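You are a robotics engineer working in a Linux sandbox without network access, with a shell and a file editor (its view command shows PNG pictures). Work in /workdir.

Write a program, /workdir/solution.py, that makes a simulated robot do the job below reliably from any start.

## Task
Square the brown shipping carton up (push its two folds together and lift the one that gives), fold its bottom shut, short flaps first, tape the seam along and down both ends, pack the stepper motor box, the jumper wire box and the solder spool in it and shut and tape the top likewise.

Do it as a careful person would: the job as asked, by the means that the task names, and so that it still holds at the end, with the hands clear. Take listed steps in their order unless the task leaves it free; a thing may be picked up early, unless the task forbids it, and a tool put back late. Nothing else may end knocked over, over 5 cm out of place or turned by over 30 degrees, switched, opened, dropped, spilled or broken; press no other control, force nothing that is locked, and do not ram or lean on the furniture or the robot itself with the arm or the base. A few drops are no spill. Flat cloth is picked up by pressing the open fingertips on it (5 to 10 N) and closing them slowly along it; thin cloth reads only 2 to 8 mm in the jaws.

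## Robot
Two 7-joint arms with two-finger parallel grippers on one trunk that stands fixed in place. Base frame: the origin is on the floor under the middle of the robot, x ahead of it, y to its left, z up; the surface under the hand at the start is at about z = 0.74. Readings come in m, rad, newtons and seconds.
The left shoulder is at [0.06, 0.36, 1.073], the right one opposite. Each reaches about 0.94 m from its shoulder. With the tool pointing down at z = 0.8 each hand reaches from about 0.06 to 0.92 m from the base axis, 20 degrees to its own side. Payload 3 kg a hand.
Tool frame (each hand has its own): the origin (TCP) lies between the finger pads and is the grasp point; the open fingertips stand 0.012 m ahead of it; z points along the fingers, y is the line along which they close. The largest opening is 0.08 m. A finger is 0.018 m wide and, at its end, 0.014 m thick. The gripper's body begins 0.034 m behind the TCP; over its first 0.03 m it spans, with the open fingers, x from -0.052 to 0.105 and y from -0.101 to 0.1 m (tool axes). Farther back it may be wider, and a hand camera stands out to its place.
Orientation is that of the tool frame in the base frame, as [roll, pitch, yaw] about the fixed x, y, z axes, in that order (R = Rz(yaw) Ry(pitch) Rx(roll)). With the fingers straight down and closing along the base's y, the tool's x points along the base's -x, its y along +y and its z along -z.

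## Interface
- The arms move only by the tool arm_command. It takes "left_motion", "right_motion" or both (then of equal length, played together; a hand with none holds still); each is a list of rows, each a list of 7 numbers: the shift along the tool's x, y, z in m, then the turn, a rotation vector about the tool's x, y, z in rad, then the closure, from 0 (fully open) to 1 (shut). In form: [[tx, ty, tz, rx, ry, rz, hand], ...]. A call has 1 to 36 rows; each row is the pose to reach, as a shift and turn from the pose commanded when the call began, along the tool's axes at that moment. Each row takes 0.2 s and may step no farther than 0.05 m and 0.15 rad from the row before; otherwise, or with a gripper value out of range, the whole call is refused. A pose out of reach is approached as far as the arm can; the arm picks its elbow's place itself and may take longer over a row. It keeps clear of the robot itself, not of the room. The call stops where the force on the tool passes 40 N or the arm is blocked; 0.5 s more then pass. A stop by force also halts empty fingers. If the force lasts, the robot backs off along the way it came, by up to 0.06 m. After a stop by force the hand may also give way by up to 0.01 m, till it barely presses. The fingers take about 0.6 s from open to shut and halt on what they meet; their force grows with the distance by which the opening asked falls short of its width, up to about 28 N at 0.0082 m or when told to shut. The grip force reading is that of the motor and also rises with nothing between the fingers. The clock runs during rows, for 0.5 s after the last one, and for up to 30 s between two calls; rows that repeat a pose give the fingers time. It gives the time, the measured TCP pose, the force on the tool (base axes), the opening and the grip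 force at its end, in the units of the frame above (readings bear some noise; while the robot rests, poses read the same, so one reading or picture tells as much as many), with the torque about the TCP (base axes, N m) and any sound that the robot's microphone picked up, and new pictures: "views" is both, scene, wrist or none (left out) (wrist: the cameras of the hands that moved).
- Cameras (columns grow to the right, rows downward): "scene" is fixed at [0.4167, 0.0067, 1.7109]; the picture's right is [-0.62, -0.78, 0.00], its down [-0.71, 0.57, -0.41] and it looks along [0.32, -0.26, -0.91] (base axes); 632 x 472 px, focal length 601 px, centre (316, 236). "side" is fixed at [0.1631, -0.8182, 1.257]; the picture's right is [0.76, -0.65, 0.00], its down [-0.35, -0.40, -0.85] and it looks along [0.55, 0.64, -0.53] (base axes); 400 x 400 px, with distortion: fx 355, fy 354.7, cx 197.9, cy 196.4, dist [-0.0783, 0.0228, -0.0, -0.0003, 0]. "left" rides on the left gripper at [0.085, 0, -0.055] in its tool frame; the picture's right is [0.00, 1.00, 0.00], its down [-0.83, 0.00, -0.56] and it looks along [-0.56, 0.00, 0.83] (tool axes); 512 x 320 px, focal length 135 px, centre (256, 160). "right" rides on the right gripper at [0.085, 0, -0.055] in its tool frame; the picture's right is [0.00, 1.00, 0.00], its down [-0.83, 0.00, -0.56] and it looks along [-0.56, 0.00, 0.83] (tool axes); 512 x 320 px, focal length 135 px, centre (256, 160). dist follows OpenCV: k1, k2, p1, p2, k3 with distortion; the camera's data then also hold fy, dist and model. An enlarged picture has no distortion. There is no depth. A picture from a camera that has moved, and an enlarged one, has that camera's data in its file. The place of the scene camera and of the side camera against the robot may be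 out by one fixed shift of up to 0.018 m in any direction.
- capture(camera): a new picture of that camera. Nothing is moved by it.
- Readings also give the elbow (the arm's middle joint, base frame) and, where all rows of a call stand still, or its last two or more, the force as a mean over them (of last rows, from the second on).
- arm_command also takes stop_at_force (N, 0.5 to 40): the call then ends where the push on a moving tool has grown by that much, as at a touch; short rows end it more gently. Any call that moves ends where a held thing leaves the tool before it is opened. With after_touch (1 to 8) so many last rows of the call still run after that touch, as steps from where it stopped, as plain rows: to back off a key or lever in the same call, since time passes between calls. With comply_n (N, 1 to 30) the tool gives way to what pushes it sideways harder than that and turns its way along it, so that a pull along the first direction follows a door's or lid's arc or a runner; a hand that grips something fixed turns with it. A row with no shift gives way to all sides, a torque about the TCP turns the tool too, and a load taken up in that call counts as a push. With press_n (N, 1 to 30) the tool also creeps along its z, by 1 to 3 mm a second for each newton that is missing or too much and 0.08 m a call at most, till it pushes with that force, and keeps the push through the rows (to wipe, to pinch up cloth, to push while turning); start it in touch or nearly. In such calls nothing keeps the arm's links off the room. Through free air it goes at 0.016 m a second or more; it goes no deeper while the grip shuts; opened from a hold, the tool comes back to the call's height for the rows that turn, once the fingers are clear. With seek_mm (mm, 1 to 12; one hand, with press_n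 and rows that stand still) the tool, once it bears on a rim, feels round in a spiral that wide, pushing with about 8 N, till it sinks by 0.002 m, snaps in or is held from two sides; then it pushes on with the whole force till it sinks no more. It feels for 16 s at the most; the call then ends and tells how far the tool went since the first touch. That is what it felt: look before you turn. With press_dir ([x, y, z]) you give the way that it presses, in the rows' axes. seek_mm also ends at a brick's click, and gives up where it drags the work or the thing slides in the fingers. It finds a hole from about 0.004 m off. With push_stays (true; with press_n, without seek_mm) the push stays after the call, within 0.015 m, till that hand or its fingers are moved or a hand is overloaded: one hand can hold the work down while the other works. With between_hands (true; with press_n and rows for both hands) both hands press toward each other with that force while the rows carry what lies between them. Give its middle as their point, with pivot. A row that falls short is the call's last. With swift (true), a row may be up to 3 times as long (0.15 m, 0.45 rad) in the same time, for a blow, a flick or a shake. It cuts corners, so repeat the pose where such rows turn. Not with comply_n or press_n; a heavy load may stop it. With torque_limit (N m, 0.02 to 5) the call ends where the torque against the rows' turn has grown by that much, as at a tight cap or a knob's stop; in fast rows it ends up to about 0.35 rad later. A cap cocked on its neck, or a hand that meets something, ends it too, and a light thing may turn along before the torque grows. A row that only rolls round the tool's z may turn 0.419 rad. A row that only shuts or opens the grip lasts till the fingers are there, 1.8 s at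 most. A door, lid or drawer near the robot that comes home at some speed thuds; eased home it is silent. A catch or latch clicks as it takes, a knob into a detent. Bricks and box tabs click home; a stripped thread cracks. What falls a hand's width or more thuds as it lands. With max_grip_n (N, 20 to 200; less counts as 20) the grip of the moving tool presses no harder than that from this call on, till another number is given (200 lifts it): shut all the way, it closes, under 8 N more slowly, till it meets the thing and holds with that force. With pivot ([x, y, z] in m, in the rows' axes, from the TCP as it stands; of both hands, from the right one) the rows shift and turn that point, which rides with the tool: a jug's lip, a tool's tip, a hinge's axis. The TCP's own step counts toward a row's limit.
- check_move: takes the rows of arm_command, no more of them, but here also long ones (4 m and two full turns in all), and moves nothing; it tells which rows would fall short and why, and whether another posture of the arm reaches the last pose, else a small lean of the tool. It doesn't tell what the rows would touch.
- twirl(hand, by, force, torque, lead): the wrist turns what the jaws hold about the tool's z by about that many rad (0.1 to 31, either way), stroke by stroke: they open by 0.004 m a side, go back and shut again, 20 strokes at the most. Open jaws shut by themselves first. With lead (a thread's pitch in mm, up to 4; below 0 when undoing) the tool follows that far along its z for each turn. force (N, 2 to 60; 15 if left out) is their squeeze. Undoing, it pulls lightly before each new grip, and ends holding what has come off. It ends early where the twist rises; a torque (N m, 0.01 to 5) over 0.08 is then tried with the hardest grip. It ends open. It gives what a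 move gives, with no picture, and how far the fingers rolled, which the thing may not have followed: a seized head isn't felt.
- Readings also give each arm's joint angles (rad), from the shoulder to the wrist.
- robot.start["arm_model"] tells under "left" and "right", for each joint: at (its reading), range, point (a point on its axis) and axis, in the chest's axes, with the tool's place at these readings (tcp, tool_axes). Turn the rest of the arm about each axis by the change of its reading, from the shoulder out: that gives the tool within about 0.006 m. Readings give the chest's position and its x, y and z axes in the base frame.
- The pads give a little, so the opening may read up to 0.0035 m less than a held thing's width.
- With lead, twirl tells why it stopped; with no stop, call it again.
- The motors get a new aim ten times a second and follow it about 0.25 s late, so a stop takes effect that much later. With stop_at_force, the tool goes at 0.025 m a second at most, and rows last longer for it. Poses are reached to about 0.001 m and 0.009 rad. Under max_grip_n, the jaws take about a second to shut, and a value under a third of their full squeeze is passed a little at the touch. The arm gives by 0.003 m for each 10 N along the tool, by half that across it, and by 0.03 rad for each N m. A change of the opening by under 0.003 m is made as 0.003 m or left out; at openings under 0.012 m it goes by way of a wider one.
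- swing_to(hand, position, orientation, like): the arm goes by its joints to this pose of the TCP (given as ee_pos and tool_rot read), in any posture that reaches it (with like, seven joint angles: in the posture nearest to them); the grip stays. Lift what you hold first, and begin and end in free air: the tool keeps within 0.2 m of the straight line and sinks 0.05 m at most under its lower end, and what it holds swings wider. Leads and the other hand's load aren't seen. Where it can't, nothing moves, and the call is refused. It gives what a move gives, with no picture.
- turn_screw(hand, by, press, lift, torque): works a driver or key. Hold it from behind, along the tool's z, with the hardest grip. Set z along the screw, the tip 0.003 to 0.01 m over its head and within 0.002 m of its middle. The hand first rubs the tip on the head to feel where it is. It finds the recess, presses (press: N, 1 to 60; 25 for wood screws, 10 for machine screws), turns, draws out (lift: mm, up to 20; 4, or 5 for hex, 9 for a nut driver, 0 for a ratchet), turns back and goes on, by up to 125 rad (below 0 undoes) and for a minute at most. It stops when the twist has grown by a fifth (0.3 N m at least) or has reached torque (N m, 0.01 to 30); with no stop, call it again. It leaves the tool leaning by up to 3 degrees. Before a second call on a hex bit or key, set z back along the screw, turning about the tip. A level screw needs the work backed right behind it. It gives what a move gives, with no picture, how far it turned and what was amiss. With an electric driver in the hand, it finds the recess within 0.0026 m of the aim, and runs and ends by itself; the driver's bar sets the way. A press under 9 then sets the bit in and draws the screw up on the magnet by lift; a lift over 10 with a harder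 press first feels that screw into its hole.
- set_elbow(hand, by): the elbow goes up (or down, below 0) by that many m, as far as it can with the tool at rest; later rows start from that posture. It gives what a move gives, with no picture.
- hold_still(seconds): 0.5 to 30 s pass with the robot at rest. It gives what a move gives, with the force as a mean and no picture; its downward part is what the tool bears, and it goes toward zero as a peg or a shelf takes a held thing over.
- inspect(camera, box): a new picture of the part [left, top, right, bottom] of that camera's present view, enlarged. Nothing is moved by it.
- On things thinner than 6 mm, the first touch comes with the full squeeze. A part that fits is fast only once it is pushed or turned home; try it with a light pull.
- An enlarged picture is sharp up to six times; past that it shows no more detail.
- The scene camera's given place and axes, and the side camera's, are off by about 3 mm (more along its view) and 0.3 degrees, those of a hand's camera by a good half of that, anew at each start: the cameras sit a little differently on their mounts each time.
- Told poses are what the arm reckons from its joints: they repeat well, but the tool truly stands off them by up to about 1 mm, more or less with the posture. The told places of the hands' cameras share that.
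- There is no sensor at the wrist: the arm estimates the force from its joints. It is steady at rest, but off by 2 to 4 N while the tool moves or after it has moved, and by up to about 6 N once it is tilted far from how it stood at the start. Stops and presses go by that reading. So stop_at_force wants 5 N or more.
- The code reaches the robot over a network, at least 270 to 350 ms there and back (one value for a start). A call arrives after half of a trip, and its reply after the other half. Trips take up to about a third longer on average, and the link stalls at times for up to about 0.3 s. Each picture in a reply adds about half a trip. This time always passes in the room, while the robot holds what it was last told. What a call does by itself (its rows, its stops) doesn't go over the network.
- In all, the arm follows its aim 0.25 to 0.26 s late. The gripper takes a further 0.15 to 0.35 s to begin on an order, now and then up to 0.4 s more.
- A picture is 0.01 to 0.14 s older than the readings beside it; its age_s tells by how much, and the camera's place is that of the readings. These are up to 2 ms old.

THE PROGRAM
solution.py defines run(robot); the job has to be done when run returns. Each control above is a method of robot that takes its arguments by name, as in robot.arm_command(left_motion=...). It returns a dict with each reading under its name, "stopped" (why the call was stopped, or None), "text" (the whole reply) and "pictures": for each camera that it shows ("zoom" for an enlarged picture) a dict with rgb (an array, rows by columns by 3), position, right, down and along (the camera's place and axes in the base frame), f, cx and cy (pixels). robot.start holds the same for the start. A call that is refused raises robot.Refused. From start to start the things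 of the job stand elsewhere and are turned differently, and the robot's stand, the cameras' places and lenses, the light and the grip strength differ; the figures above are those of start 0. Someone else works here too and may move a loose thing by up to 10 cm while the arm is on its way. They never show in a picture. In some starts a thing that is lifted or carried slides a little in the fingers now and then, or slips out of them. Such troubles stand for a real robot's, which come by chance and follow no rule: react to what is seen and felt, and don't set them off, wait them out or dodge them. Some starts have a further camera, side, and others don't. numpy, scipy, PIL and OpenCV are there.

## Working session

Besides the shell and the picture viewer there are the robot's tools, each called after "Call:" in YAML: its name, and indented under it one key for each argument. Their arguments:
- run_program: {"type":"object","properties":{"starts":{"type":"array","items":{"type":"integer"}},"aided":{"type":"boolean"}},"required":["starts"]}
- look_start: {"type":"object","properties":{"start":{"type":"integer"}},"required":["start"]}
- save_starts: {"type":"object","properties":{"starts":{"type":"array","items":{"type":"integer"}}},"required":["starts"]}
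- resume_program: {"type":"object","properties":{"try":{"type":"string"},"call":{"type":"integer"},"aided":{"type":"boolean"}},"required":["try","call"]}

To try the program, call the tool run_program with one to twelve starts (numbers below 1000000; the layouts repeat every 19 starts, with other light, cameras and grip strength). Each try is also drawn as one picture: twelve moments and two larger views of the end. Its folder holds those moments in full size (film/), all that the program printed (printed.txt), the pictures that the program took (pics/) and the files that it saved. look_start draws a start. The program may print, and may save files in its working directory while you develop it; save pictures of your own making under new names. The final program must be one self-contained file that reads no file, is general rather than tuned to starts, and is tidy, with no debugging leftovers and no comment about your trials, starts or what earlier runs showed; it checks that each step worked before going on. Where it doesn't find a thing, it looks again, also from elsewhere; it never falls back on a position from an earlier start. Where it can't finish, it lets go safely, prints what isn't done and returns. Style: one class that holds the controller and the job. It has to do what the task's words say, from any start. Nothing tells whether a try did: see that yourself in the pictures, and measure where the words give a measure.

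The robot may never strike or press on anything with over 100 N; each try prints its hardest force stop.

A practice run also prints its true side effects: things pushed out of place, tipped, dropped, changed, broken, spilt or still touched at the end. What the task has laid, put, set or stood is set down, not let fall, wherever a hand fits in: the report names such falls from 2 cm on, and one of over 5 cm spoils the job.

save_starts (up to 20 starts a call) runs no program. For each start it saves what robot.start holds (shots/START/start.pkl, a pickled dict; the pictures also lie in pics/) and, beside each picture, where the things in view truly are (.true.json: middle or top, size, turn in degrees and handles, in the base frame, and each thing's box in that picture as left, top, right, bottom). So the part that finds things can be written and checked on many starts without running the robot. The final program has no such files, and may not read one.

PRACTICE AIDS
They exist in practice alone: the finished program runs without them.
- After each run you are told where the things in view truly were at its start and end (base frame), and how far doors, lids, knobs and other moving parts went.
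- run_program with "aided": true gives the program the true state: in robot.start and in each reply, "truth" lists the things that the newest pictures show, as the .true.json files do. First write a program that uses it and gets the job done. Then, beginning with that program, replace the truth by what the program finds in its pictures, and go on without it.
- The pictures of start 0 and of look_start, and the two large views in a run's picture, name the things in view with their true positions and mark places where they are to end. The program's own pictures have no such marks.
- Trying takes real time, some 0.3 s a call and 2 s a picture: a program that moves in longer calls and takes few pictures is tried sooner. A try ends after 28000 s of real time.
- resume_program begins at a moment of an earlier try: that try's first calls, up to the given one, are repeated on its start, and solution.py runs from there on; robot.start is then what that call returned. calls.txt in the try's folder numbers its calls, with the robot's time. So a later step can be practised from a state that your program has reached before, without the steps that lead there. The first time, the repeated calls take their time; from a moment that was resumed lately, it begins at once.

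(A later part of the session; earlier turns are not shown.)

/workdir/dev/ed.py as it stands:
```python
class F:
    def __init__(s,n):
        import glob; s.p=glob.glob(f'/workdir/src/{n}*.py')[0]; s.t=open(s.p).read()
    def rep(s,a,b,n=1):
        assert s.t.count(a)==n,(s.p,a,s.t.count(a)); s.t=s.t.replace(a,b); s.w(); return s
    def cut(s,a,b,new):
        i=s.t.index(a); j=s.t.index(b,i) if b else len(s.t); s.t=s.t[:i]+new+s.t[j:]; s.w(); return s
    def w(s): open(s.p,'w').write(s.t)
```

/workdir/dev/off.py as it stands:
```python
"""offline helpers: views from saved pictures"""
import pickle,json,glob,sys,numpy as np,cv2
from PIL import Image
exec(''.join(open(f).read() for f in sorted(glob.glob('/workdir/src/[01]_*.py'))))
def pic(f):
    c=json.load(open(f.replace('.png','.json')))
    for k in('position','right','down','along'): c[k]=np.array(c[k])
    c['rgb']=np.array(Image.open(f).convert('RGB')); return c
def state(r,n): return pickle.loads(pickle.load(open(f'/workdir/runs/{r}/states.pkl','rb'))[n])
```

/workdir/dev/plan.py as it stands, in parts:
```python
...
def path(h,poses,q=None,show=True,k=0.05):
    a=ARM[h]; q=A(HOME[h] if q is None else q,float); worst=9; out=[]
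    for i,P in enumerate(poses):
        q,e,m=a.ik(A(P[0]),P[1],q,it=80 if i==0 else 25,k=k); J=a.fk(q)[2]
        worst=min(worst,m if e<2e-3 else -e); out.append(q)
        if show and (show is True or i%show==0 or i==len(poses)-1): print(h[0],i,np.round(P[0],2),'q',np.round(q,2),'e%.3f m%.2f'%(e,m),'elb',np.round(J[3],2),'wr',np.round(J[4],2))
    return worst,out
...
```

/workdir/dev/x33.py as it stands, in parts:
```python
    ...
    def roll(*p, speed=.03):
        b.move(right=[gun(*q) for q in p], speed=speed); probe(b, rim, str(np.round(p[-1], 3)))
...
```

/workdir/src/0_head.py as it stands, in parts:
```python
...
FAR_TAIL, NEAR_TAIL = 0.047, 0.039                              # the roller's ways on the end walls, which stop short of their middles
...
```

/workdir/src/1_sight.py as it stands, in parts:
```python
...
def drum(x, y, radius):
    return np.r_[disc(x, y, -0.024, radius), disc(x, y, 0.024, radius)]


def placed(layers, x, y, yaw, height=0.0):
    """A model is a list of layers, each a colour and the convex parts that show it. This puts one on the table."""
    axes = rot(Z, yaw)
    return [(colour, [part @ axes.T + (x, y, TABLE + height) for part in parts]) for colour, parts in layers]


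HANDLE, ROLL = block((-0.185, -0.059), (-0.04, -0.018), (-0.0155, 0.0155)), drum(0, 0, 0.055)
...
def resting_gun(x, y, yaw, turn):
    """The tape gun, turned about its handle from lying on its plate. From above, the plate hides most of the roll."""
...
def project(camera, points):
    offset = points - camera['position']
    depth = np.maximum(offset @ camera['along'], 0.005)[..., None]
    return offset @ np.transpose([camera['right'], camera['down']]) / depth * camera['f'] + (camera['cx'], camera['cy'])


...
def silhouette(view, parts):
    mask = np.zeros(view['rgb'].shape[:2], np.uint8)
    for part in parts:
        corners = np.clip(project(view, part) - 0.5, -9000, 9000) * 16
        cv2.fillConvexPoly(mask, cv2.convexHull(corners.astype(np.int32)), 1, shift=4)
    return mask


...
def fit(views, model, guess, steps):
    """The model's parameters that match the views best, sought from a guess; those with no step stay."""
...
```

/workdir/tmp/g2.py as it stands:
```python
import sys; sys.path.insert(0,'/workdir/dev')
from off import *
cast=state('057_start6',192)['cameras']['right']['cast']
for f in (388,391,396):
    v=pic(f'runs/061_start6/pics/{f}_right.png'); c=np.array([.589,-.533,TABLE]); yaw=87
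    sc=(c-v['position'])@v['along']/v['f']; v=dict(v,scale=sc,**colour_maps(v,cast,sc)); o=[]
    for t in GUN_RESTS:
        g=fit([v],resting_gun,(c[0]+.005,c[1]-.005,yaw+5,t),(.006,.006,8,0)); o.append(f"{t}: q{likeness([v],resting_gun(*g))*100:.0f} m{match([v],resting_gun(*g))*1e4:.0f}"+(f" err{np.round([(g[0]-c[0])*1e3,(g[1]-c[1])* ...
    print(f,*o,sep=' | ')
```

```bash
cd /workdir; grep -E "roll|PROBE|truth|Error|snap" runs/064_start6/log.txt | cut -c1-130 | tail -n +8
```

```text
#226 t385 roll |r e[0,0,0] F[2,-3,-3] gap22.0 LIM q[-0.1,-0.46,0.22,2.96,1.55,1.54,-0.46]
   PROBE [-0.129  0.004 62.   ] tilt60.6 roller[-133, 2, 0]
#228 t387 roll |r e[0,0,0] F[2,-3,-3] gap22.0 LIM q[-0.1,-0.42,0.21,2.98,1.56,1.53,-0.59]
   PROBE [-0.129 -0.002 66.   ] tilt64.4 roller[-133, 0, -7]
#230 t389 roll |r e[-1,0,0] F[-3,-4,-2] gap22.9 LIM q[-0.1,-0.36,0.22,2.94,1.57,1.52,-0.6] heard: rip
   PROBE [-0.116 -0.006 66.   ] tilt62.0 roller[-127, -2, -17]
#232 t391 roll |r e[-1,0,-1] F[-1,-3,-2] gap22.9 LIM q[-0.1,-0.32,0.22,2.94,1.57,1.51,-0.63] heard: rip
   PROBE [-0.115 -0.014 66.   ] tilt61.3 roller[-127, 1, -27]
#234 t392 roll |r e[-1,0,0] F[-1,-2,-1] gap22.9 LIM q[-0.1,-0.29,0.22,2.94,1.57,1.51,-0.66]
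   PROBE [-0.115 -0.022 66.   ] tilt61.3 roller[-127, 1, -35]
#236 t394 roll |r e[0,0,0] F[-1,-3,-1] gap22.9 LIM q[-0.1,-0.26,0.22,2.93,1.58,1.5,-0.69]
   PROBE [-0.115 -0.03  66.   ] tilt61.3 roller[-127, 1, -43]
#238 t396 roll |r e[0,0,0] F[-1,-3,-2] gap23.2 LIM q[-0.11,-0.22,0.22,2.92,1.58,1.49,-0.72] heard: rip
   PROBE [-0.115 -0.039 66.   ] tilt61.4 roller[-128, -2, -52]
#240 t399 roll |r e[0,0,0] F[0,-4,-4] gap23.2
   PROBE [-0.119 -0.039 48.   ] tilt43.7 roller[-132, 0, -46]
#242 t402 roll |r e[1,0,0] F[1,-3,-5] gap23.2
   PROBE [-0.119 -0.039 38.   ] tilt34.0 roller[-132, -1, -44]
#244 t406 main |r e[0,0,-1] F[-1,-4,-5] gap22.0 heard: snap
```

```bash
cd /workdir; python3 - <<'P'
import sys; sys.path.insert(0,'dev')
from ed import F
f=F('4')
f.rep('''        sounds.append(roll(*((-end - out, height, 58) for out, height in (
            (0.008, 0.006), (0.016, 0.001), (0.016, -0.004), (0.003, -0.011), (0.002, -0.028)))))
        roll((-end - 0.002, -NEAR_TAIL, 58))
''','''        sounds.append(roll(*((-end - out, height, tilt) for out, height, tilt in (
            (0.008, 0.006, 58), (0.016, 0.001, 60), (0.016, -0.004, 62), (0.003, -0.009, 65), (0.002, -0.028, 65)))))
        roll((-end - 0.002, -NEAR_TAIL, 65))
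''')
F('0').rep("0.047, 0.039 ","0.047, 0.038 ")
f=F('1')
f.cut("    head = [ROLL[ROLL","    return placed([('red', parts[:1])",'''    roller = drum(0.11, -0.0595, 0.012)
    parts = ([np.minimum(HANDLE, (-0.076, 1, 1)), ROLL[ROLL[:, 1] > 0.014]] if turn == 180
             else [HANDLE, ROLL, np.r_[roller, drum(0.025, -0.02, 0.02)]])
    parts = [part @ axes.T for part in parts]
''')
P
cat >> tmp/g2.py <<'P'
    g=fit([v],resting_gun,(c[0]+.005,c[1]-.005,yaw+5,180),(.006,.006,8,0)); u=project(v,c).astype(int); K=5
    im=cv2.resize(np.ascontiguousarray(v['rgb'][...,::-1]),None,fx=K,fy=K,interpolation=cv2.INTER_NEAREST)
    w=cv2.resize(np.uint8(v['warm']>0),None,fx=K,fy=K,interpolation=cv2.INTER_NEAREST); cv2.drawContours(im,cv2.findContours(w,cv2.RETR_LIST,cv2.CHAIN_APPROX_NONE)[0],-1,(255,0,0),1)
    m=cv2.resize(silhouette(v,resting_gun(*g)[1][1]),None,fx=K,fy=K,interpolation=cv2.INTER_NEAREST); cv2.drawContours(im,cv2.findContours(m,cv2.RETR_LIST,cv2.CHAIN_APPROX_NONE)[0],-1,(0,255,255),1)
    ims.append(im[(u[1]-30)*K:(u[1]+30)*K,(u[0]-75)*K:(u[0]+55)*K])
cv2.imwrite('/workdir/tmp/a.png',np.vstack(ims[:2]))
P
sed -i 's/^for f in (388/ims=[]\nfor f in (388/' tmp/g2.py; python3 tmp/g2.py
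```

```text
388 | 0: q7 m-104 | 90: q22 m-105 | 180: q62 m51 err[ 1.5  5.6 -1.8] | 270: q0 m-152
391 | 0: q0 m-165 | 90: q0 m-88 | 180: q70 m68 err[ 5.4  5.5 -3.5] | 270: q0 m0
396 | 0: q18 m-93 | 90: q54 m1 | 180: q65 m60 err[ 6.2  8.8 -3.8] | 270: q0 m-136
```

View /workdir/tmp/a.png

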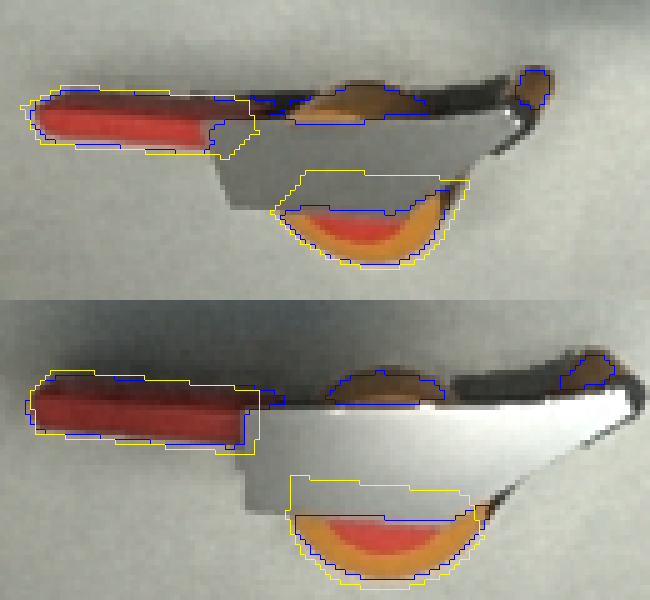

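```bash
cd /workdir && wc -l src/* && cat src/0_head.py src/1_sight.py
```

```text
  170 src/0_head.py
  153 src/1_sight.py
  134 src/2_control.py
  166 src/3_vision.py
  299 src/4_steps.py
  161 src/5_items.py
  182 src/6_job.py
    4 src/7_run.txt
 1269 total
"""Square up a flat shipping carton, tape its bottom, pack three things in it and tape its top."""
from contextlib import suppress
from functools import partial
from itertools import product

import cv2
import numpy as np
from scipy.optimize import minimize
from scipy.spatial.transform import Rotation

X, Y, Z = np.eye(3)
TABLE = 0.74
SIDES = {'left': 1, 'right': -1}
CAMERAS = ('scene', *SIDES)

# The carton, measured between the middles of its walls (m).
LENGTH, WIDTH, HEIGHT, FLAP, CARD = 0.223, 0.153, 0.101, 0.075, 0.003
FLAT_LENGTH, FLAT_WIDTH = 0.37, 0.25
RIM_BOTTOM_UP, RIM_UPRIGHT = TABLE + 0.177, TABLE + 0.103      # height of the long flaps' creases
SPREAD = -55.0                                                  # their angle when they have been bent outwards

# The tape gun lying on its plate: origin in the middle of its roll, x towards the roller.
GUN_GRIP, GUN_ROLLER, ROLLER_RADIUS = np.array([-0.075, -0.029, 0.0]), np.array([0.111, -0.0595, 0.0]), 0.012
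GUN_LEAN = -17.0                                                # of the hand, so that the handle's tail bears against it
GUN_RESTS = {0: (0, 0.029), 90: (6, 0.06), 180: (0, 0.029), 270: (-25.5, 0.053)}    # turn about the handle: pitch, height
CLEARING, GUN_YAW = np.array([0.6, -0.52, TABLE]), 15.0         # where there is room to turn the gun
GUN_WAY = np.array([0.55, -0.52, 0.97])
FAR_TAIL, NEAR_TAIL = 0.047, 0.038                              # the roller's ways on the end walls, which stop short of their middles

# The things to pack: size along the jaws, between them and upwards; the turn that leaves them alike.
JUMPER, SPOOL, STEPPER = 'jumper wire box', 'solder spool', 'stepper motor box'
GUN, FLAT, ON_END = 'tape gun', 'flat carton', 'carton on its end'
SIZES = {JUMPER: (0.105, 0.048, 0.030), SPOOL: (0.054, 0.054, 0.030), STEPPER: (0.050, 0.056, 0.048)}
SYMMETRY = {JUMPER: 180, SPOOL: 15, STEPPER: 90}
SURE = {JUMPER: 0.7, SPOOL: 0.45, STEPPER: 0.62, GUN: 0.6}         # the likeness from which a thing counts as seen
# They are stacked in the carton's middle, the only part that a hand can reach down into:
# place across the carton, height of what they stand on, lean of the hand.
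STACK = {JUMPER: (0.008, 0.0035, 25), SPOOL: (0.034, 0.0335, 27), STEPPER: (-0.027, 0.0335, 4)}
GRIP_DEPTH, CARRY_HEIGHT, LEANS = 0.006, TABLE + 0.245, (25, 15, 0, 35)
PARKING = {JUMPER: (0.78, 0.2), SPOOL: (0.68, 0.205), STEPPER: (0.74, 0.06)}

# The hand, and where both arms work well together.
TIP, FINGER_WIDTH, FINGER_THICKNESS, OPENING = 0.012, 0.018, 0.014, 0.08
HAND = np.array([(0, side * y, z, radius) for side in (1, -1) for y, z, radius in (     # as balls, in its own axes
    (0.047, 0.004, 0.01), (0.053, -0.016, 0.013), (0.088, -0.048, 0.015),
    (0.075, -0.062, 0.029), (0.045, -0.062, 0.029), (0.015, -0.062, 0.029))]
    + [(-0.038, 0, -0.06, 0.016), (0.087, 0.02, -0.055, 0.022), (0.087, -0.02, -0.055, 0.022)]
    + [(0, 0, z, 0.05) for z in (-0.12, -0.16, -0.2, -0.24)])
SHOULDER, ARM, WRIST, WRIST_OFFSET = np.array([0.06, 0.36, 1.073]), 0.719, 0.207, 0.088
STIFFNESS = 2700.0                                              # N per m that the arm gives
TURNING_PLACE, FLAT_PLACE = np.array([0.55, -0.15, TABLE]), np.array([0.555, -0.085, TABLE])
STATION, STATION_YAW = np.array([0.58, -0.04, TABLE]), 22.0
OPEN_CARTON = STATION, STATION_YAW, (0.23, 0.28, 0.175)
BACKDROP_X, BACKDROP_Y = 0.8, 0.15                              # the instruction card leans beyond this corner
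HOME = {'left': np.array([0.45, 0.25, 1.08]), 'right': np.array([0.45, -0.33, 1.08])}
LOOKOUTS = {'left': [(0.45, 0.25, 1.08), (0.62, 0.1, 1.1), (0.33, 0.36, 1.12)],
            'right': [(0.45, -0.33, 1.08), (0.5, -0.56, 1.05), (0.33, -0.42, 1.12)]}
POSTURE = {'left': [-0.1, -0.45, -0.1, 2.5, 0.0, 1.1, -0.2], 'right': [0.0, -0.5, 0.05, 2.5, 0.0, 1.1, 0.05]}


def unit(vector):
    return np.asarray(vector, float) / np.linalg.norm(vector)


def rot(axis, degrees):
    return cv2.Rodrigues(unit(axis) * np.radians(degrees))[0]


def sin(degrees):
    return np.sin(np.radians(degrees))


def cos(degrees):
    return np.cos(np.radians(degrees))


def wrap(degrees, period=360.0):
    """The same angle, within half a period of zero."""
    return (degrees + period / 2) % period - period / 2


def frame(z, x):
    """The tool's axes with the fingers along z and the camera towards x."""
    z = unit(z)
    x = unit(x - z * np.dot(x, z))
    return np.column_stack([x, np.cross(z, x), z])


def down(yaw, lean=0.0):
    """Fingers down; at yaw 0 the camera is on the robot's side. A lean raises the camera."""
    return rot(Z, yaw) @ frame(-Z, -X) @ rot(Y, lean)


def touching(point, normal, axes, closure):
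    """Where the TCP is when the foremost fingertip corner touches a face at this point."""
    half = OPENING * (1 - closure) / 2 + FINGER_THICKNESS
    x, y = -(axes.T @ normal)[:2]
    corner = [FINGER_WIDTH / 2 * np.clip(x / 0.1, -1, 1), half * np.clip(y / 0.1, -1, 1), TIP]
    return point - axes @ corner


def hand_yaw(hand, yaw):
    """The same yaw, counted within the range over which this wrist turns."""
    middle = -70 * SIDES[hand]
    return middle + wrap(yaw - middle)


def distance(points, box):
    """From points to a box that stands on the table: (place, yaw, (length, width, height))."""
    place, yaw, size = box
    outside = abs((points - place) @ rot(Z, yaw)) - np.array(size) * [0.5, 0.5, 1]
    return np.linalg.norm(np.maximum(outside, 0), axis=-1) + np.minimum(outside.max(axis=-1), 0)


def outline(name, places, yaw):
    """Points on the footprint of a thing at each of these places."""
    points = np.array(list(product((-0.5, 0, 0.5), (-0.5, 0, 0.5), [0]))) * SIZES[name]
    return places[..., None, :] + (points if name == SPOOL else points @ rot(Z, -yaw))


def grip_height(name):
    return Z * (SIZES[name][2] - GRIP_DEPTH)


def hand_clearance(tcp, axes, boxes):
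    balls = np.asarray(tcp)[..., None, :] + HAND[:, :3] @ axes.T
    return np.min([distance(balls, box) - HAND[:, 3] for box in boxes], axis=(0, -1))


def ease(hand, tcp, yaw, lean, boxes, caution=1.0):
    """How much room and reach an arm has to spare in a pose, up to a comfortable amount; negative if none."""
    axes, shoulder = down(yaw, lean), SHOULDER * [1, SIDES[hand], 1]
    wrist = tcp - axes[:, 2] * WRIST
    inward = (shoulder - wrist) @ axes[:, :2] @ axes[:, :2].T
    wrist = wrist + inward * WRIST_OFFSET / np.linalg.norm(inward, axis=-1, keepdims=True)
    forearm = np.min([distance(wrist + (shoulder + Z * 0.1 - wrist) * part, box) for box in boxes for part in (0, 0.1, 0.2)], axis=0)
    balls = tcp[..., None, :] + HAND[:, :3] @ axes.T
    depth = np.where(balls[..., 1] - HAND[:, 3] < BACKDROP_Y, balls[..., 0] + HAND[:, 3] - (balls[..., 2] - TABLE) / 2, 0)
    free_to = np.maximum(BACKDROP_X, np.where(tcp[..., 1] < BACKDROP_Y + 0.02, tcp[..., 0] + 0.045, 0))
    winding = np.full_like(free_to, min((150 - abs(wrap(yaw + 70 * SIDES[hand]))) / 1000, 0.025))
    return np.minimum.reduce([ARM - np.linalg.norm(wrist - shoulder, axis=-1) - 0.008, forearm - 0.06, winding,
                              2 * hand_clearance(tcp, axes, boxes) - 0.004, (free_to - depth.max(axis=-1)) * caution])


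def flat_path(centre, angle):
    """The flat carton's poses on its way into place: drawn clear, turned, then pushed in."""
    turn = wrap(90 - angle)
    if abs(turn) < 8 and np.linalg.norm(centre - FLAT_PLACE) < 0.03:
        return [(centre, angle), (FLAT_PLACE, angle + turn)]
    turned = [(TURNING_PLACE, angle + np.clip(turn, -80, 80) * part) for part in np.linspace(0, 1, 13)]
    return ([(place, angle) for place in np.linspace(centre, TURNING_PLACE, 4)[:-1]] + turned
            + [(FLAT_PLACE, angle + turn)] * int(abs(turn) <= 80))


def gun_grip(place, yaw):
    return place + rot(Z, yaw) @ GUN_GRIP + Z * GUN_RESTS[0][1]


def gun_pose(centre, yaw, rim, along, height, tilt, aside=0.0):
    """The hand's pose that brings the hanging gun's roller to a point, given from the middle of the carton's top."""
    held = rot(Z, yaw) @ np.column_stack([-Z, X, -Y]) @ rot(Z, tilt)
    roller = centre + rot(Z, yaw) @ np.array([along, aside, rim - TABLE + CARD / 2 + height])
    return roller + held @ (GUN_GRIP - GUN_ROLLER), held @ down(0, GUN_LEAN)


def paced(speed, *pairs):
    """Waypoints of both hands, to be reached at this speed."""
    return [[(*pose, None, None)[:3] + (speed,) for pose in pair] for pair in pairs]


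def block(xs, ys, zs):
    return np.array(list(product(xs, ys, zs)), float)


def disc(x, y, z, radius):
    return np.array([(x + radius * cos(angle), y + radius * sin(angle), z) for angle in range(0, 360, 15)])


def drum(x, y, radius):
    return np.r_[disc(x, y, -0.024, radius), disc(x, y, 0.024, radius)]


def placed(layers, x, y, yaw, height=0.0):
    """A model is a list of layers, each a colour and the convex parts that show it. This puts one on the table."""
    axes = rot(Z, yaw)
    return [(colour, [part @ axes.T + (x, y, TABLE + height) for part in parts]) for colour, parts in layers]


HANDLE, ROLL = block((-0.185, -0.059), (-0.04, -0.018), (-0.0155, 0.0155)), drum(0, 0, 0.055)
LOOKS = {
    JUMPER: [('dark green', [block((-0.0525, 0.0525), (-0.024, 0.024), (0, 0.03))]),
             ('mint', [block((-0.0525, -0.0265), (-0.024, 0.024), [0.03])])],
    SPOOL: [('blue', [np.r_[disc(0, 0, 0.03, 0.027)[[k - 1, k]], disc(0, 0, 0.03, 0.02)[[k - 1, k]]] for k in range(24)]),
            ('pale', [disc(0, 0, 0.03, 0.0195)])],
    STEPPER: [('mint', [block((-0.025, -0.012), (-0.028, 0.028), [0.048])]),
              ('pale', [block((-0.025, 0.025), (-0.028, 0.028), [0.048])])],
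    FLAT: [('brown', [block((-FLAT_LENGTH / 2, FLAT_LENGTH / 2), (-FLAT_WIDTH / 2, FLAT_WIDTH / 2), (0.002, 0.009))])],
    ON_END: [('brown', [block((-0.126, 0.053), (-0.078, 0.078), (0, 0.226))])]}

# From close by the things lie in the hand's shadow, where only their hues tell.
HUES = {name: [(colour, LOOKS[name][0][1])] for name, colour in ((JUMPER, 'dark green'), (SPOOL, 'blue'), (STEPPER, 'green'))}


def first_steps(name):
    return (0.015, 0.015, 6) if name == FLAT else (0.006, 0.006, 8 * (name != SPOOL))


def resting_gun(x, y, yaw, turn):
    """The tape gun, turned about its handle from lying on its plate. From above, the plate hides most of the roll."""
    pitch, height = GUN_RESTS[turn]
    axes = rot(Y, -pitch) @ rot(X, turn)
    roller = drum(0.11, -0.0595, 0.012)
    parts = ([np.minimum(HANDLE, (-0.076, 1, 1)), ROLL[ROLL[:, 1] > 0.014]] if turn == 180
             else [HANDLE, ROLL, np.r_[roller, drum(0.025, -0.02, 0.02)]])
    parts = [part @ axes.T for part in parts]
    return placed([('red', parts[:1]), ('warm', parts)], x, y, yaw, height)


def lying_carton(x, y, yaw, wall):
    """The carton on its long side, its short walls raised by this angle; x, y are the middle of that side."""
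    section = [(end * LENGTH / 2 - up * WIDTH * cos(wall), up * (CARD + WIDTH * abs(sin(wall))))
               for end, up in product((-1, 1), (0, 1))]
    return placed([('brown', [np.array([(u, side * FLAT_WIDTH / 2, z) for u, z in section for side in (-1, 1)])])], x, y, yaw)


def standing_carton(rim, x, y, yaw, skew, short, long):
    """The carton with its upper flaps turned in by these angles."""
    half = np.array([LENGTH, WIDTH]) / 2
    parts = [block((-half[0], half[0]), (-half[1], half[1]), [0])] * (rim == RIM_UPRIGHT)
    for side, (axis, angle, hinge) in product((-1, 1), ((0, short, rim - CARD), (1, long, rim))):
        faces, width = half[axis] + np.array([-CARD, CARD]) / 2, half[1 - axis] + CARD / 2
        wall = block(side * faces, (-width, width), (0, hinge - TABLE))
        flap = np.array([(side * (face - reach * sin(angle)), end * (width - CARD), hinge - TABLE + reach * cos(angle))
                         for face, reach, end in product(faces, (0, FLAP), (-1, 1))])
        parts += [part[:, [axis, 1 - axis, 2]] for part in (wall, flap)]
    return placed([('brown', [part + np.outer(part[:, 1] * sin(skew), X) for part in parts])], x, y, yaw)


def project(camera, points):
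    offset = points - camera['position']
    depth = np.maximum(offset @ camera['along'], 0.005)[..., None]
    return offset @ np.transpose([camera['right'], camera['down']]) / depth * camera['f'] + (camera['cx'], camera['cy'])


def back_project(camera, pixel, height):
    ray = np.array([(pixel[0] - camera['cx']) / camera['f'], (pixel[1] - camera['cy']) / camera['f'], 1])
    ray = ray @ np.array([camera['right'], camera['down'], camera['along']])
    return camera['position'] + ray * (height - camera['position'][2]) / ray[2]


def silhouette(view, parts):
    mask = np.zeros(view['rgb'].shape[:2], np.uint8)
    for part in parts:
        corners = np.clip(project(view, part) - 0.5, -9000, 9000) * 16
        cv2.fillConvexPoly(mask, cv2.convexHull(corners.astype(np.int32)), 1, shift=4)
    return mask


def tints(picture):
    """The logarithms of red to green, of blue to green and of the brightness."""
    light = np.log(cv2.GaussianBlur(picture['rgb'].astype(np.float32), (0, 0), 0.8) + 4)
    return np.dstack([light[..., 0] - light[..., 1], light[..., 2] - light[..., 1], light.mean(axis=2)])


def colour_cast(picture):
    """The tint in which a camera shows the grey table."""
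    points = block(np.arange(0.42, 0.79, 0.01), np.arange(-0.6, 0.24, 0.01), [TABLE])
    pixels = project(picture, points).astype(int)
    pixels = pixels[(pixels >= 0).all(axis=1) & (pixels < picture['rgb'].shape[1::-1]).all(axis=1)]
    samples = tints(picture)[pixels[:, 1], pixels[:, 0]]
    samples = samples[samples[:, 2] > np.median(samples[:, 2]) - 0.8]
    warmth = samples[:, 0] - samples[:, 1]
    return np.median(samples[abs(warmth - np.percentile(warmth, 30)) < 0.08], axis=0) * [1, 1, 0]


def colour_maps(picture, cast, scale):
    """For each colour a map from -1 (not it) to 1; scale is the size of a pixel on the things."""
    red, blue, light = cv2.split(tints(picture) - np.float32(cast))
    coarse = cv2.resize(np.uint8(light * 40), None, fx=scale / 0.006, fy=scale / 0.006, interpolation=cv2.INTER_AREA)
    light -= cv2.resize(cv2.medianBlur(coarse, 27).astype(np.float32) + 0.5, light.shape[::-1]) / 40
    green, pale = (-red - 0.14) / 0.12, (light - 0.13) / 0.12
    mint = np.minimum(green, (light + 0.3) / 0.25)
    maps = {'brown': np.minimum.reduce([(red - blue - 0.26) / 0.2, (red - 0.02) / 0.1, (0.65 - red) / 0.15]),
            'red': (red + 0.6 * blue - 0.35) / 0.25, 'warm': (red - 0.16) / 0.12,
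            'green': green, 'mint': mint, 'pale': np.maximum(pale, mint),
            'dark green': np.maximum(green, (-light - 0.75) / 0.3), 'blue': (blue - red - 0.25) / 0.2}
    return {colour: cv2.GaussianBlur(np.clip(values, -1, 1), (0, 0), max(0.6, 0.0008 / scale)) for colour, values in maps.items()}


def match(views, layers):
    """The area of the right colour that a model covers in the views, less that of the wrong one."""
    total = 0.0
    for view, (colour, parts) in product(views, layers):
        mask = silhouette(view, parts)
        total += cv2.mean(view[colour], mask)[0] * cv2.countNonZero(mask) * view['scale'] ** 2
    return total


def likeness(views, layers):
    """From 0 to 1, how well a model's layers agree with the patches of their colours, as far as they are in sight."""
    shares = []
    for colour, parts in layers:
        common, union, seen = 0, 1e-6, 0
        for view in views:
            inside = silhouette(view, parts) > 0
            near = cv2.distanceTransform(np.uint8(~inside), cv2.DIST_L2, 3) < 0.2 * np.sqrt(inside.sum())
            common += np.sum(inside & (view[colour] > 0)) * view['scale'] ** 2
            union += np.sum(inside & (view[colour] < 0) | near & (view[colour] > 0)) * view['scale'] ** 2
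            seen = max(seen, np.sum(inside & (view[colour] != 0)) / (np.sum(inside) + 20))
        shares.append(common / union * min(1, seen / 0.35))
    return np.prod(shares) ** (1 / len(shares))


def fit(views, model, guess, steps):
    """The model's parameters that match the views best, sought from a guess; those with no step stay."""
    guess, steps = np.array(guess, float), np.diag(steps)[np.flatnonzero(steps)]
    for size in (1, 0.3):
        simplex = np.vstack([np.zeros(len(steps)), np.eye(len(steps))]) * size
        guess = guess + minimize(lambda change: -match(views, model(*(guess + change @ steps))), simplex[0], method='Nelder-Mead',
                                 options={'initial_simplex': simplex, 'xatol': 0.03, 'fatol': 1, 'maxfev': 300}).x @ steps
    return guess
```

```bash
cd /workdir && cat src/2_control.py src/3_vision.py
```

```text
class CartonPacker:
    """Controller and job. A waypoint is (position, axes, closure, speed); None or nothing keeps a part."""

    def __init__(self, robot):
        self.robot = robot
        self.reading = robot.start
        self.aim = {hand: self.pose(hand) for hand in SIDES}
        self.closure = {hand: 1 - self.gap(hand) / OPENING for hand in SIDES}
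        self.loaded, self.heard = set(), ''
        self.cameras, self.views = {}, []
        self.sought = self.found = self.flat = self.lying = self.carton = self.gun = self.gun_home = self.taken = self.brought = self.taped = None
        self.items, self.flat_lane = {}, []

    # ------------------------------------------------------------------ controller

    def call(self, control, **arguments):
        reply = getattr(self.robot, control)(**arguments)
        if 'left_ee_pos' in reply:
            self.reading = reply
        self.heard += ''.join(line for line in reply['text'].split('\n') if line.startswith('heard'))
        return reply

    def pose(self, hand):
        angles = self.reading[hand + '_tool_rot']
        return np.array(self.reading[hand + '_ee_pos']), Rotation.from_euler('xyz', angles).as_matrix()

    def gap(self, hand):
        return self.reading[hand + '_finger_gap']

    def force(self, hand):
        return np.array(self.reading[hand + '_force'])

    def rows(self, paths, speed, turn):
        """Cuts the hands' paths into rows of equal timing."""
        now = {hand: (*self.aim[hand], self.closure[hand]) for hand in paths}
        rows = {hand: [] for hand in paths}
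        for index in range(max(map(len, paths.values()))):
            steps, goals = 1, {}
            for hand, path in paths.items():
                given = (*path[min(index, len(path) - 1)], None, None, None)
                goal = tuple(old if new is None else new for old, new in zip(now[hand], given))
                twist = Rotation.from_matrix(now[hand][1].T @ goal[1]).as_rotvec()
                length = np.linalg.norm(goal[0] - now[hand][0]) / min(0.2 * (given[3] or speed), 0.049)
                steps = max(steps, int(np.ceil(max(length, np.linalg.norm(twist) / min(0.2 * turn, 0.148)) - 0.001)))
                goals[hand] = goal, twist
            for hand, (goal, twist) in goals.items():
                position, axes, _ = now[hand]
                for part in np.arange(1, steps + 1) / steps:
                    turned = axes @ Rotation.from_rotvec(twist * part).as_matrix()
                    rows[hand].append((position + (goal[0] - position) * part, turned, goal[2]))
                now[hand] = goal
        return rows

    def move(self, left=None, right=None, speed=0.24, turn=0.74, may_stop=False, **options):
        """Moves through waypoints. Tells whether it got there; a stop raises unless may_stop."""
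        paths = {hand: path if isinstance(path, list) else [path]
                 for hand, path in (('left', left), ('right', right)) if path is not None}
        rows = self.rows(paths, speed, turn)
        for first in range(0, max(map(len, rows.values())), 36):
            motions = {}
            for hand in paths:
                origin, base = self.aim[hand]
                motions[hand + '_motion'] = [
                    np.r_[base.T @ (position - origin), Rotation.from_matrix(base.T @ axes).as_rotvec(),
                          np.clip(closure, 0, 1)].tolist() for position, axes, closure in rows[hand][first:first + 36]]
            reply = self.call('arm_command', **motions, **options)
            trouble = reply['stopped'] or ('out of reach' in reply['text'] and 'a pose is out of reach')
            for hand in paths:
                position, axes, self.closure[hand] = rows[hand][first:first + 36][-1]
                self.aim[hand] = self.pose(hand) if trouble else (position, axes)
            if reply['stopped']:
                self.aim = {hand: self.pose(hand) for hand in SIDES}
            if trouble and may_stop:
                return False
            if trouble:
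                raise RuntimeError(f'a move was cut short ({trouble})')
        return True

    def move_both(self, pairs, **options):
        return self.move([pair[0] for pair in pairs], [pair[1] for pair in pairs], **options)

    def move_hand(self, hand, path, **options):
        return self.move(**{hand: path}, **options)

    def shifted(self, hand, shift):
        return (self.aim[hand][0] + shift,)

    def seize(self, hand, force):
        self.move_hand(hand, [(None, None, 1)] * 2, max_grip_n=force)
        self.loaded.add(hand)

    def release(self, hand, closure):
        self.loaded.discard(hand)
        self.move_hand(hand, [(None, None, closure)] * 2)

    def holds(self, hand):
        return hand in self.loaded and self.gap(hand) > 0.012

    def carry(self, hand, path):
        """Moves a hand that holds a thing, and makes sure that the thing comes along."""
        if self.holds(hand):
            self.move_hand(hand, path)
        if not self.holds(hand):
            raise RuntimeError('the thing is no longer in the fingers')

    def swing(self, hand, position, axes, like):
        angles = Rotation.from_matrix(axes).as_euler('xyz')
        reply = self.call('swing_to', hand=hand, position=position.tolist(), orientation=angles.tolist(), like=like)
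        self.aim[hand] = position, axes
        if reply['stopped']:
            self.aim = {hand: self.pose(hand) for hand in SIDES}
            raise RuntimeError(f'a swing was cut short ({reply["stopped"]})')

    def go_home(self, *hands):
        """Takes hands that are in free air back beside the work, in the arms' usual posture."""
        hands = [hand for hand in hands or SIDES if np.linalg.norm(self.aim[hand][0] - HOME[hand]) > 0.005]
        if hands:
            self.move(**{hand: ((self.aim[hand][0] + HOME[hand]) / 2 * (X + Y) + max(self.aim[hand][0][2], 1.03) * Z, None, 0)
                         for hand in hands})
        for hand in hands:
            self.swing(hand, HOME[hand], down(0), POSTURE[hand])

    def yaw(self, hand):
        closing = self.aim[hand][1] @ Y
        return hand_yaw(hand, np.degrees(np.arctan2(-closing[0], closing[1])))

    def turning(self, hand, position, yaw, lean=0.0, first_lean=0.0, start=None):
        """Waypoints to a pose with the fingers down, turning the way that the wrist allows."""
        start, first, last = self.aim[hand][0] if start is None else start, self.yaw(hand), hand_yaw(hand, yaw)
        parts = np.linspace(0, 1, 2 + int(abs(last - first) / 60))[1:]
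        return [(start + (position - start) * part, down(first + (last - first) * part, first_lean + (lean - first_lean) * part))
                for part in parts]

    # ------------------------------------------------------------------ looking

    def learn_cameras(self):
        """Notes each camera's colour cast and how it sits on its hand."""
        for name in CAMERAS:
            picture = self.call('capture', camera=name)['pictures'][name]
            self.cameras[name] = {key: picture[key] for key in ('position', 'right', 'down', 'along', 'f', 'cx', 'cy')}
            self.cameras[name].update(shift=np.zeros(3), cast=colour_cast(picture), size=picture['rgb'].shape[1::-1],
                                      pose=self.pose(name) if name in SIDES else None)

    def camera(self, name):
        camera = self.cameras[name]
        if name not in SIDES:
            return dict(camera, position=camera['position'] + camera['shift'])
        (then, first), (now, axes) = camera['pose'], self.pose(name)
        turn = axes @ first.T
        return dict(camera, position=now + turn @ (camera['position'] - then),
                    **{key: turn @ camera[key] for key in ('right', 'down', 'along')})

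    def robot_parts(self, camera):
        """The parts of the robot that can hide things from this camera."""
        parts = []
        for hand, side in SIDES.items():
            (tcp, axes), half = self.pose(hand), self.gap(hand) / 2
            tool = [np.r_[block((-0.011, 0.011), (way * (half - 0.001), way * (half + 0.016)), [0.013]),
                          block((-0.014, 0.014), (way * (half - 0.001), way * (half + 0.03)), [-0.036])] for way in (1, -1)]
            tool.append(block((-0.05, 0.026), (-0.104, 0.104), (-0.1, -0.034)))
            if hand != camera:
                tool += [block((0.03, 0.108), (-0.045, 0.045), (-0.08, -0.03)), block((-0.055, 0.055), (-0.055, 0.055), (-0.3, -0.1))]
                joints = tcp - axes[:, 2] * WRIST, self.reading[hand + '_elbow'], SHOULDER * [1, side, 1]
                bulks = [block(*[(-size, size)] * 3) + joint for size, joint in zip((0.07, 0.07, 0.065), joints)]
                bulks.append(block((-0.12, 0.12), (-0.12, 0.12), (-0.05, 0.05)) + joints[0] + unit(joints[1] - joints[0]) * 0.09)
                parts += [np.vstack([bulks[0], bulks[1], bulks[3]]), np.vstack(bulks[1:3])]
            parts += [tcp + part @ axes.T for part in tool]
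        eye = self.camera(camera)
        return [part for part in parts if ((part - eye['position']) @ eye['along']).max() > 0.03]

    def view(self, name, screens=(), around=None):
        """A new picture with its colour maps, blank where the robot or the screens hide things; enlarged round given points."""
        camera = self.camera(name)
        if around is None:
            picture, middle = self.call('capture', camera=name)['pictures'][name], STATION
        else:
            pixels, middle = np.clip(project(camera, around), 0, camera['size']), around.mean(axis=0)
            box = np.r_[pixels.min(axis=0), pixels.max(axis=0)].astype(int)
            if min(box[2:] - box[:2]) < 12:
                return None
            picture = self.call('inspect', camera=name, box=box.tolist())['pictures']['zoom']
        picture = dict(picture, position=picture['position'] + camera['shift'])
        scale = np.clip((middle - camera['position']) @ camera['along'], 0.08, None) / picture['f']
        free = 1 - silhouette(picture, [*self.robot_parts(name), *screens])
        maps = {colour: values * free for colour, values in colour_maps(picture, camera['cast'], scale).items()}
        return dict(picture, scale=scale, free=free, **maps)

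    def measure(self, model, guesses, steps, cameras, screens=()):
        """Fits a model that is near one of the guesses to enlarged pictures. Gives its parameters and their likeness."""
        guesses = np.atleast_2d(guesses)
        points = np.vstack([part for guess in guesses for _, parts in model(*guess) for part in parts])
        around = np.vstack([points + corner for corner in block((-0.04, 0.04), (-0.04, 0.04), [0])])
        views = self.views = [view for view in (self.view(name, screens, around) for name in cameras) if view]
        found = max((fit(views, model, guess, steps) for guess in guesses), key=lambda found: match(views, model(*found)))
        return found, likeness(views, model(*found))

    def search(self, model, rests, steps, camera, screens):
        """Seeks a model all over the table in one camera's picture. Gives its parameters and their likeness."""
        view = self.view(camera, screens)
        colour, parts = model(*STATION[:2], 0, *rests[0])[0]
        area = cv2.countNonZero(silhouette(view, parts))
        _, _, stats, centres = cv2.connectedComponentsWithStats(np.uint8(view[colour] > 0))
        best = (None, 0)
        for centre, rest in product(centres[1:][(stats[1:, 4] > area / 8) & (stats[1:, 4] < area * 8)], rests):
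            guesses = []
            for yaw in range(0, 360, 20):
                anchor = np.vstack(model(0, 0, yaw, *rest)[0][1]).mean(axis=0)
                guesses.append((*(back_project(view, centre + 0.5, anchor[2]) - anchor)[:2], yaw, *rest))
            guess = max(guesses, key=lambda guess: match([view], model(*guess)))
            if 0.25 < guess[0] < 1.05 and -0.95 < guess[1] < 0.33:
                found = fit([view], model, guess, steps)
                best = max(best, (found, likeness([view], model(*found))), key=lambda result: result[1])
        return best

    def locate(self, what, model, near, rests, steps, cameras, screens=()):
        """A model's parameters: x, y, yaw and the rest, for which there may be several guesses.

        They are measured near the given (place, yaw), else sought all over the table and from other places too.
        """
        def measured(*guesses):
            self.found, sure = self.measure(model, guesses, steps, cameras, screens)
            return sure > enough

        self.sought, enough = model, SURE.get(what, 0.8)
        if near and measured(*((*near[0][:2], near[1], *rest) for rest in rests)):
            return self.found
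        hands = [name for name in cameras if name in SIDES]
        for places in zip(*(LOOKOUTS[hand] for hand in hands)):
            self.go_home(*hands)
            self.move(**{hand: (np.array(place),) for hand, place in zip(hands, places)})
            for camera in ('scene', *hands):
                rough, sure = self.search(model, rests, steps, camera, screens)
                if sure > enough and measured(rough):
                    return self.found
        raise LookupError(f'the {what} is not to be seen')

    def find(self, name, cameras, near=None, screens=()):
        """The (place, yaw) of a thing that lies on the table."""
        x, y, yaw = self.locate(name, partial(placed, LOOKS[name]), near, [()], first_steps(name), cameras, screens)
        return np.array([x, y, TABLE]), yaw

    def find_gun(self, cameras, screens=()):
        """Measures the tape gun. Gives its place, its yaw and its turn about the handle."""
        x, y, yaw, turn = self.locate(GUN, resting_gun, self.gun, [(turn,) for turn in GUN_RESTS], (0.006, 0.006, 8, 0), cameras, screens)
        self.gun = np.array([x, y, TABLE]), GUN_YAW + wrap(yaw - GUN_YAW)
        return *self.gun, turn

    def find_flat(self, near=None):
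        """The flat carton's centre and the way from its raised fold to the other, told by the slots between its flaps."""
        def slot(angle):
            points = block(np.arange(0.02, 0.05, 0.001), np.r_[-0.115:-0.06:0.005, 0.065:0.12:0.005], [0.008])
            depth = 0
            for view in self.views:
                pixels = np.float32(project(view, centre + points @ rot(Z, -angle)) - 0.5).reshape(30, -1, 2)
                in_sight = cv2.remap(view['free'], pixels, None, cv2.INTER_NEAREST).all(axis=0)
                if in_sight.sum() > 4:
                    profile = np.median(cv2.remap(tints(view)[..., 2], pixels, None, cv2.INTER_LINEAR)[:, in_sight], axis=1)
                    depth += min(np.median(profile[:6]), np.median(profile[-6:])) - profile.min()
            return depth

        centre, yaw = self.find(FLAT, tuple(SIDES), near)
        return centre, 90 + wrap(max((yaw, yaw + 180), key=slot) - 90)

    def align_scene_camera(self, centre, angle):
        """Corrects the scene camera's place by the flat carton, as the hands' cameras have measured it."""
        found, sure = self.measure(partial(placed, LOOKS[FLAT]), (*centre[:2], angle), first_steps(FLAT), ['scene'])
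        shift = self.cameras['scene']['shift'] + np.r_[centre[:2] - found[:2], 0]
        if sure > 0.8 and np.linalg.norm(shift) < 0.03:
            self.cameras['scene']['shift'] = shift

    def find_lying(self):
        """Measures the carton on its side. Gives the middle of that side, its angle and that of the short walls."""
        x, y, angle, wall = self.lying = self.locate('carton', lying_carton, (self.lying, self.lying[2]), [self.lying[3:]],
                                                     (0.01, 0.01, 4, 10), CAMERAS)
        if abs(wrap(angle - 90)) > 90:
            angle, wall = angle + 180, 180 - wall
        return np.array([x, y, TABLE]), 90 + wrap(angle - 90), wall

    def find_standing(self, rim, *flaps):
        """Measures the standing carton, whose flaps should be at one of these (short, long) angles.

        Gives its centre, its yaw, its skew and the two angles.
        """
        x, y, yaw, *angles = self.locate('carton', partial(standing_carton, rim), self.carton, [(0, *angles) for angles in flaps],
                                         (0.008, 0.008, 4, 4, 15, 15), CAMERAS)
        self.carton = np.array([x, y, TABLE]), self.carton[1] + wrap(yaw - self.carton[1], 180)
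        return *self.carton, *angles

    def expect(self, name, place, yaw):
        self.sought, self.found = partial(placed, HUES.get(name, LOOKS[name])), np.r_[place[:2], yaw]

    def confirm(self, cameras=CAMERAS):
        """With hands about to touch the thing that was found last, makes sure that it is still there."""
        steps = np.r_[0.006, 0.006, np.zeros(len(self.found) - 2)]
        found, sure = self.measure(self.sought, self.found, steps, cameras)
        better = sure - likeness(self.views, self.sought(*self.found))
        if sure < 0.5 or np.linalg.norm(found - self.found) > 0.01 and better > 0.03:
            raise RuntimeError('the thing has been moved')
```

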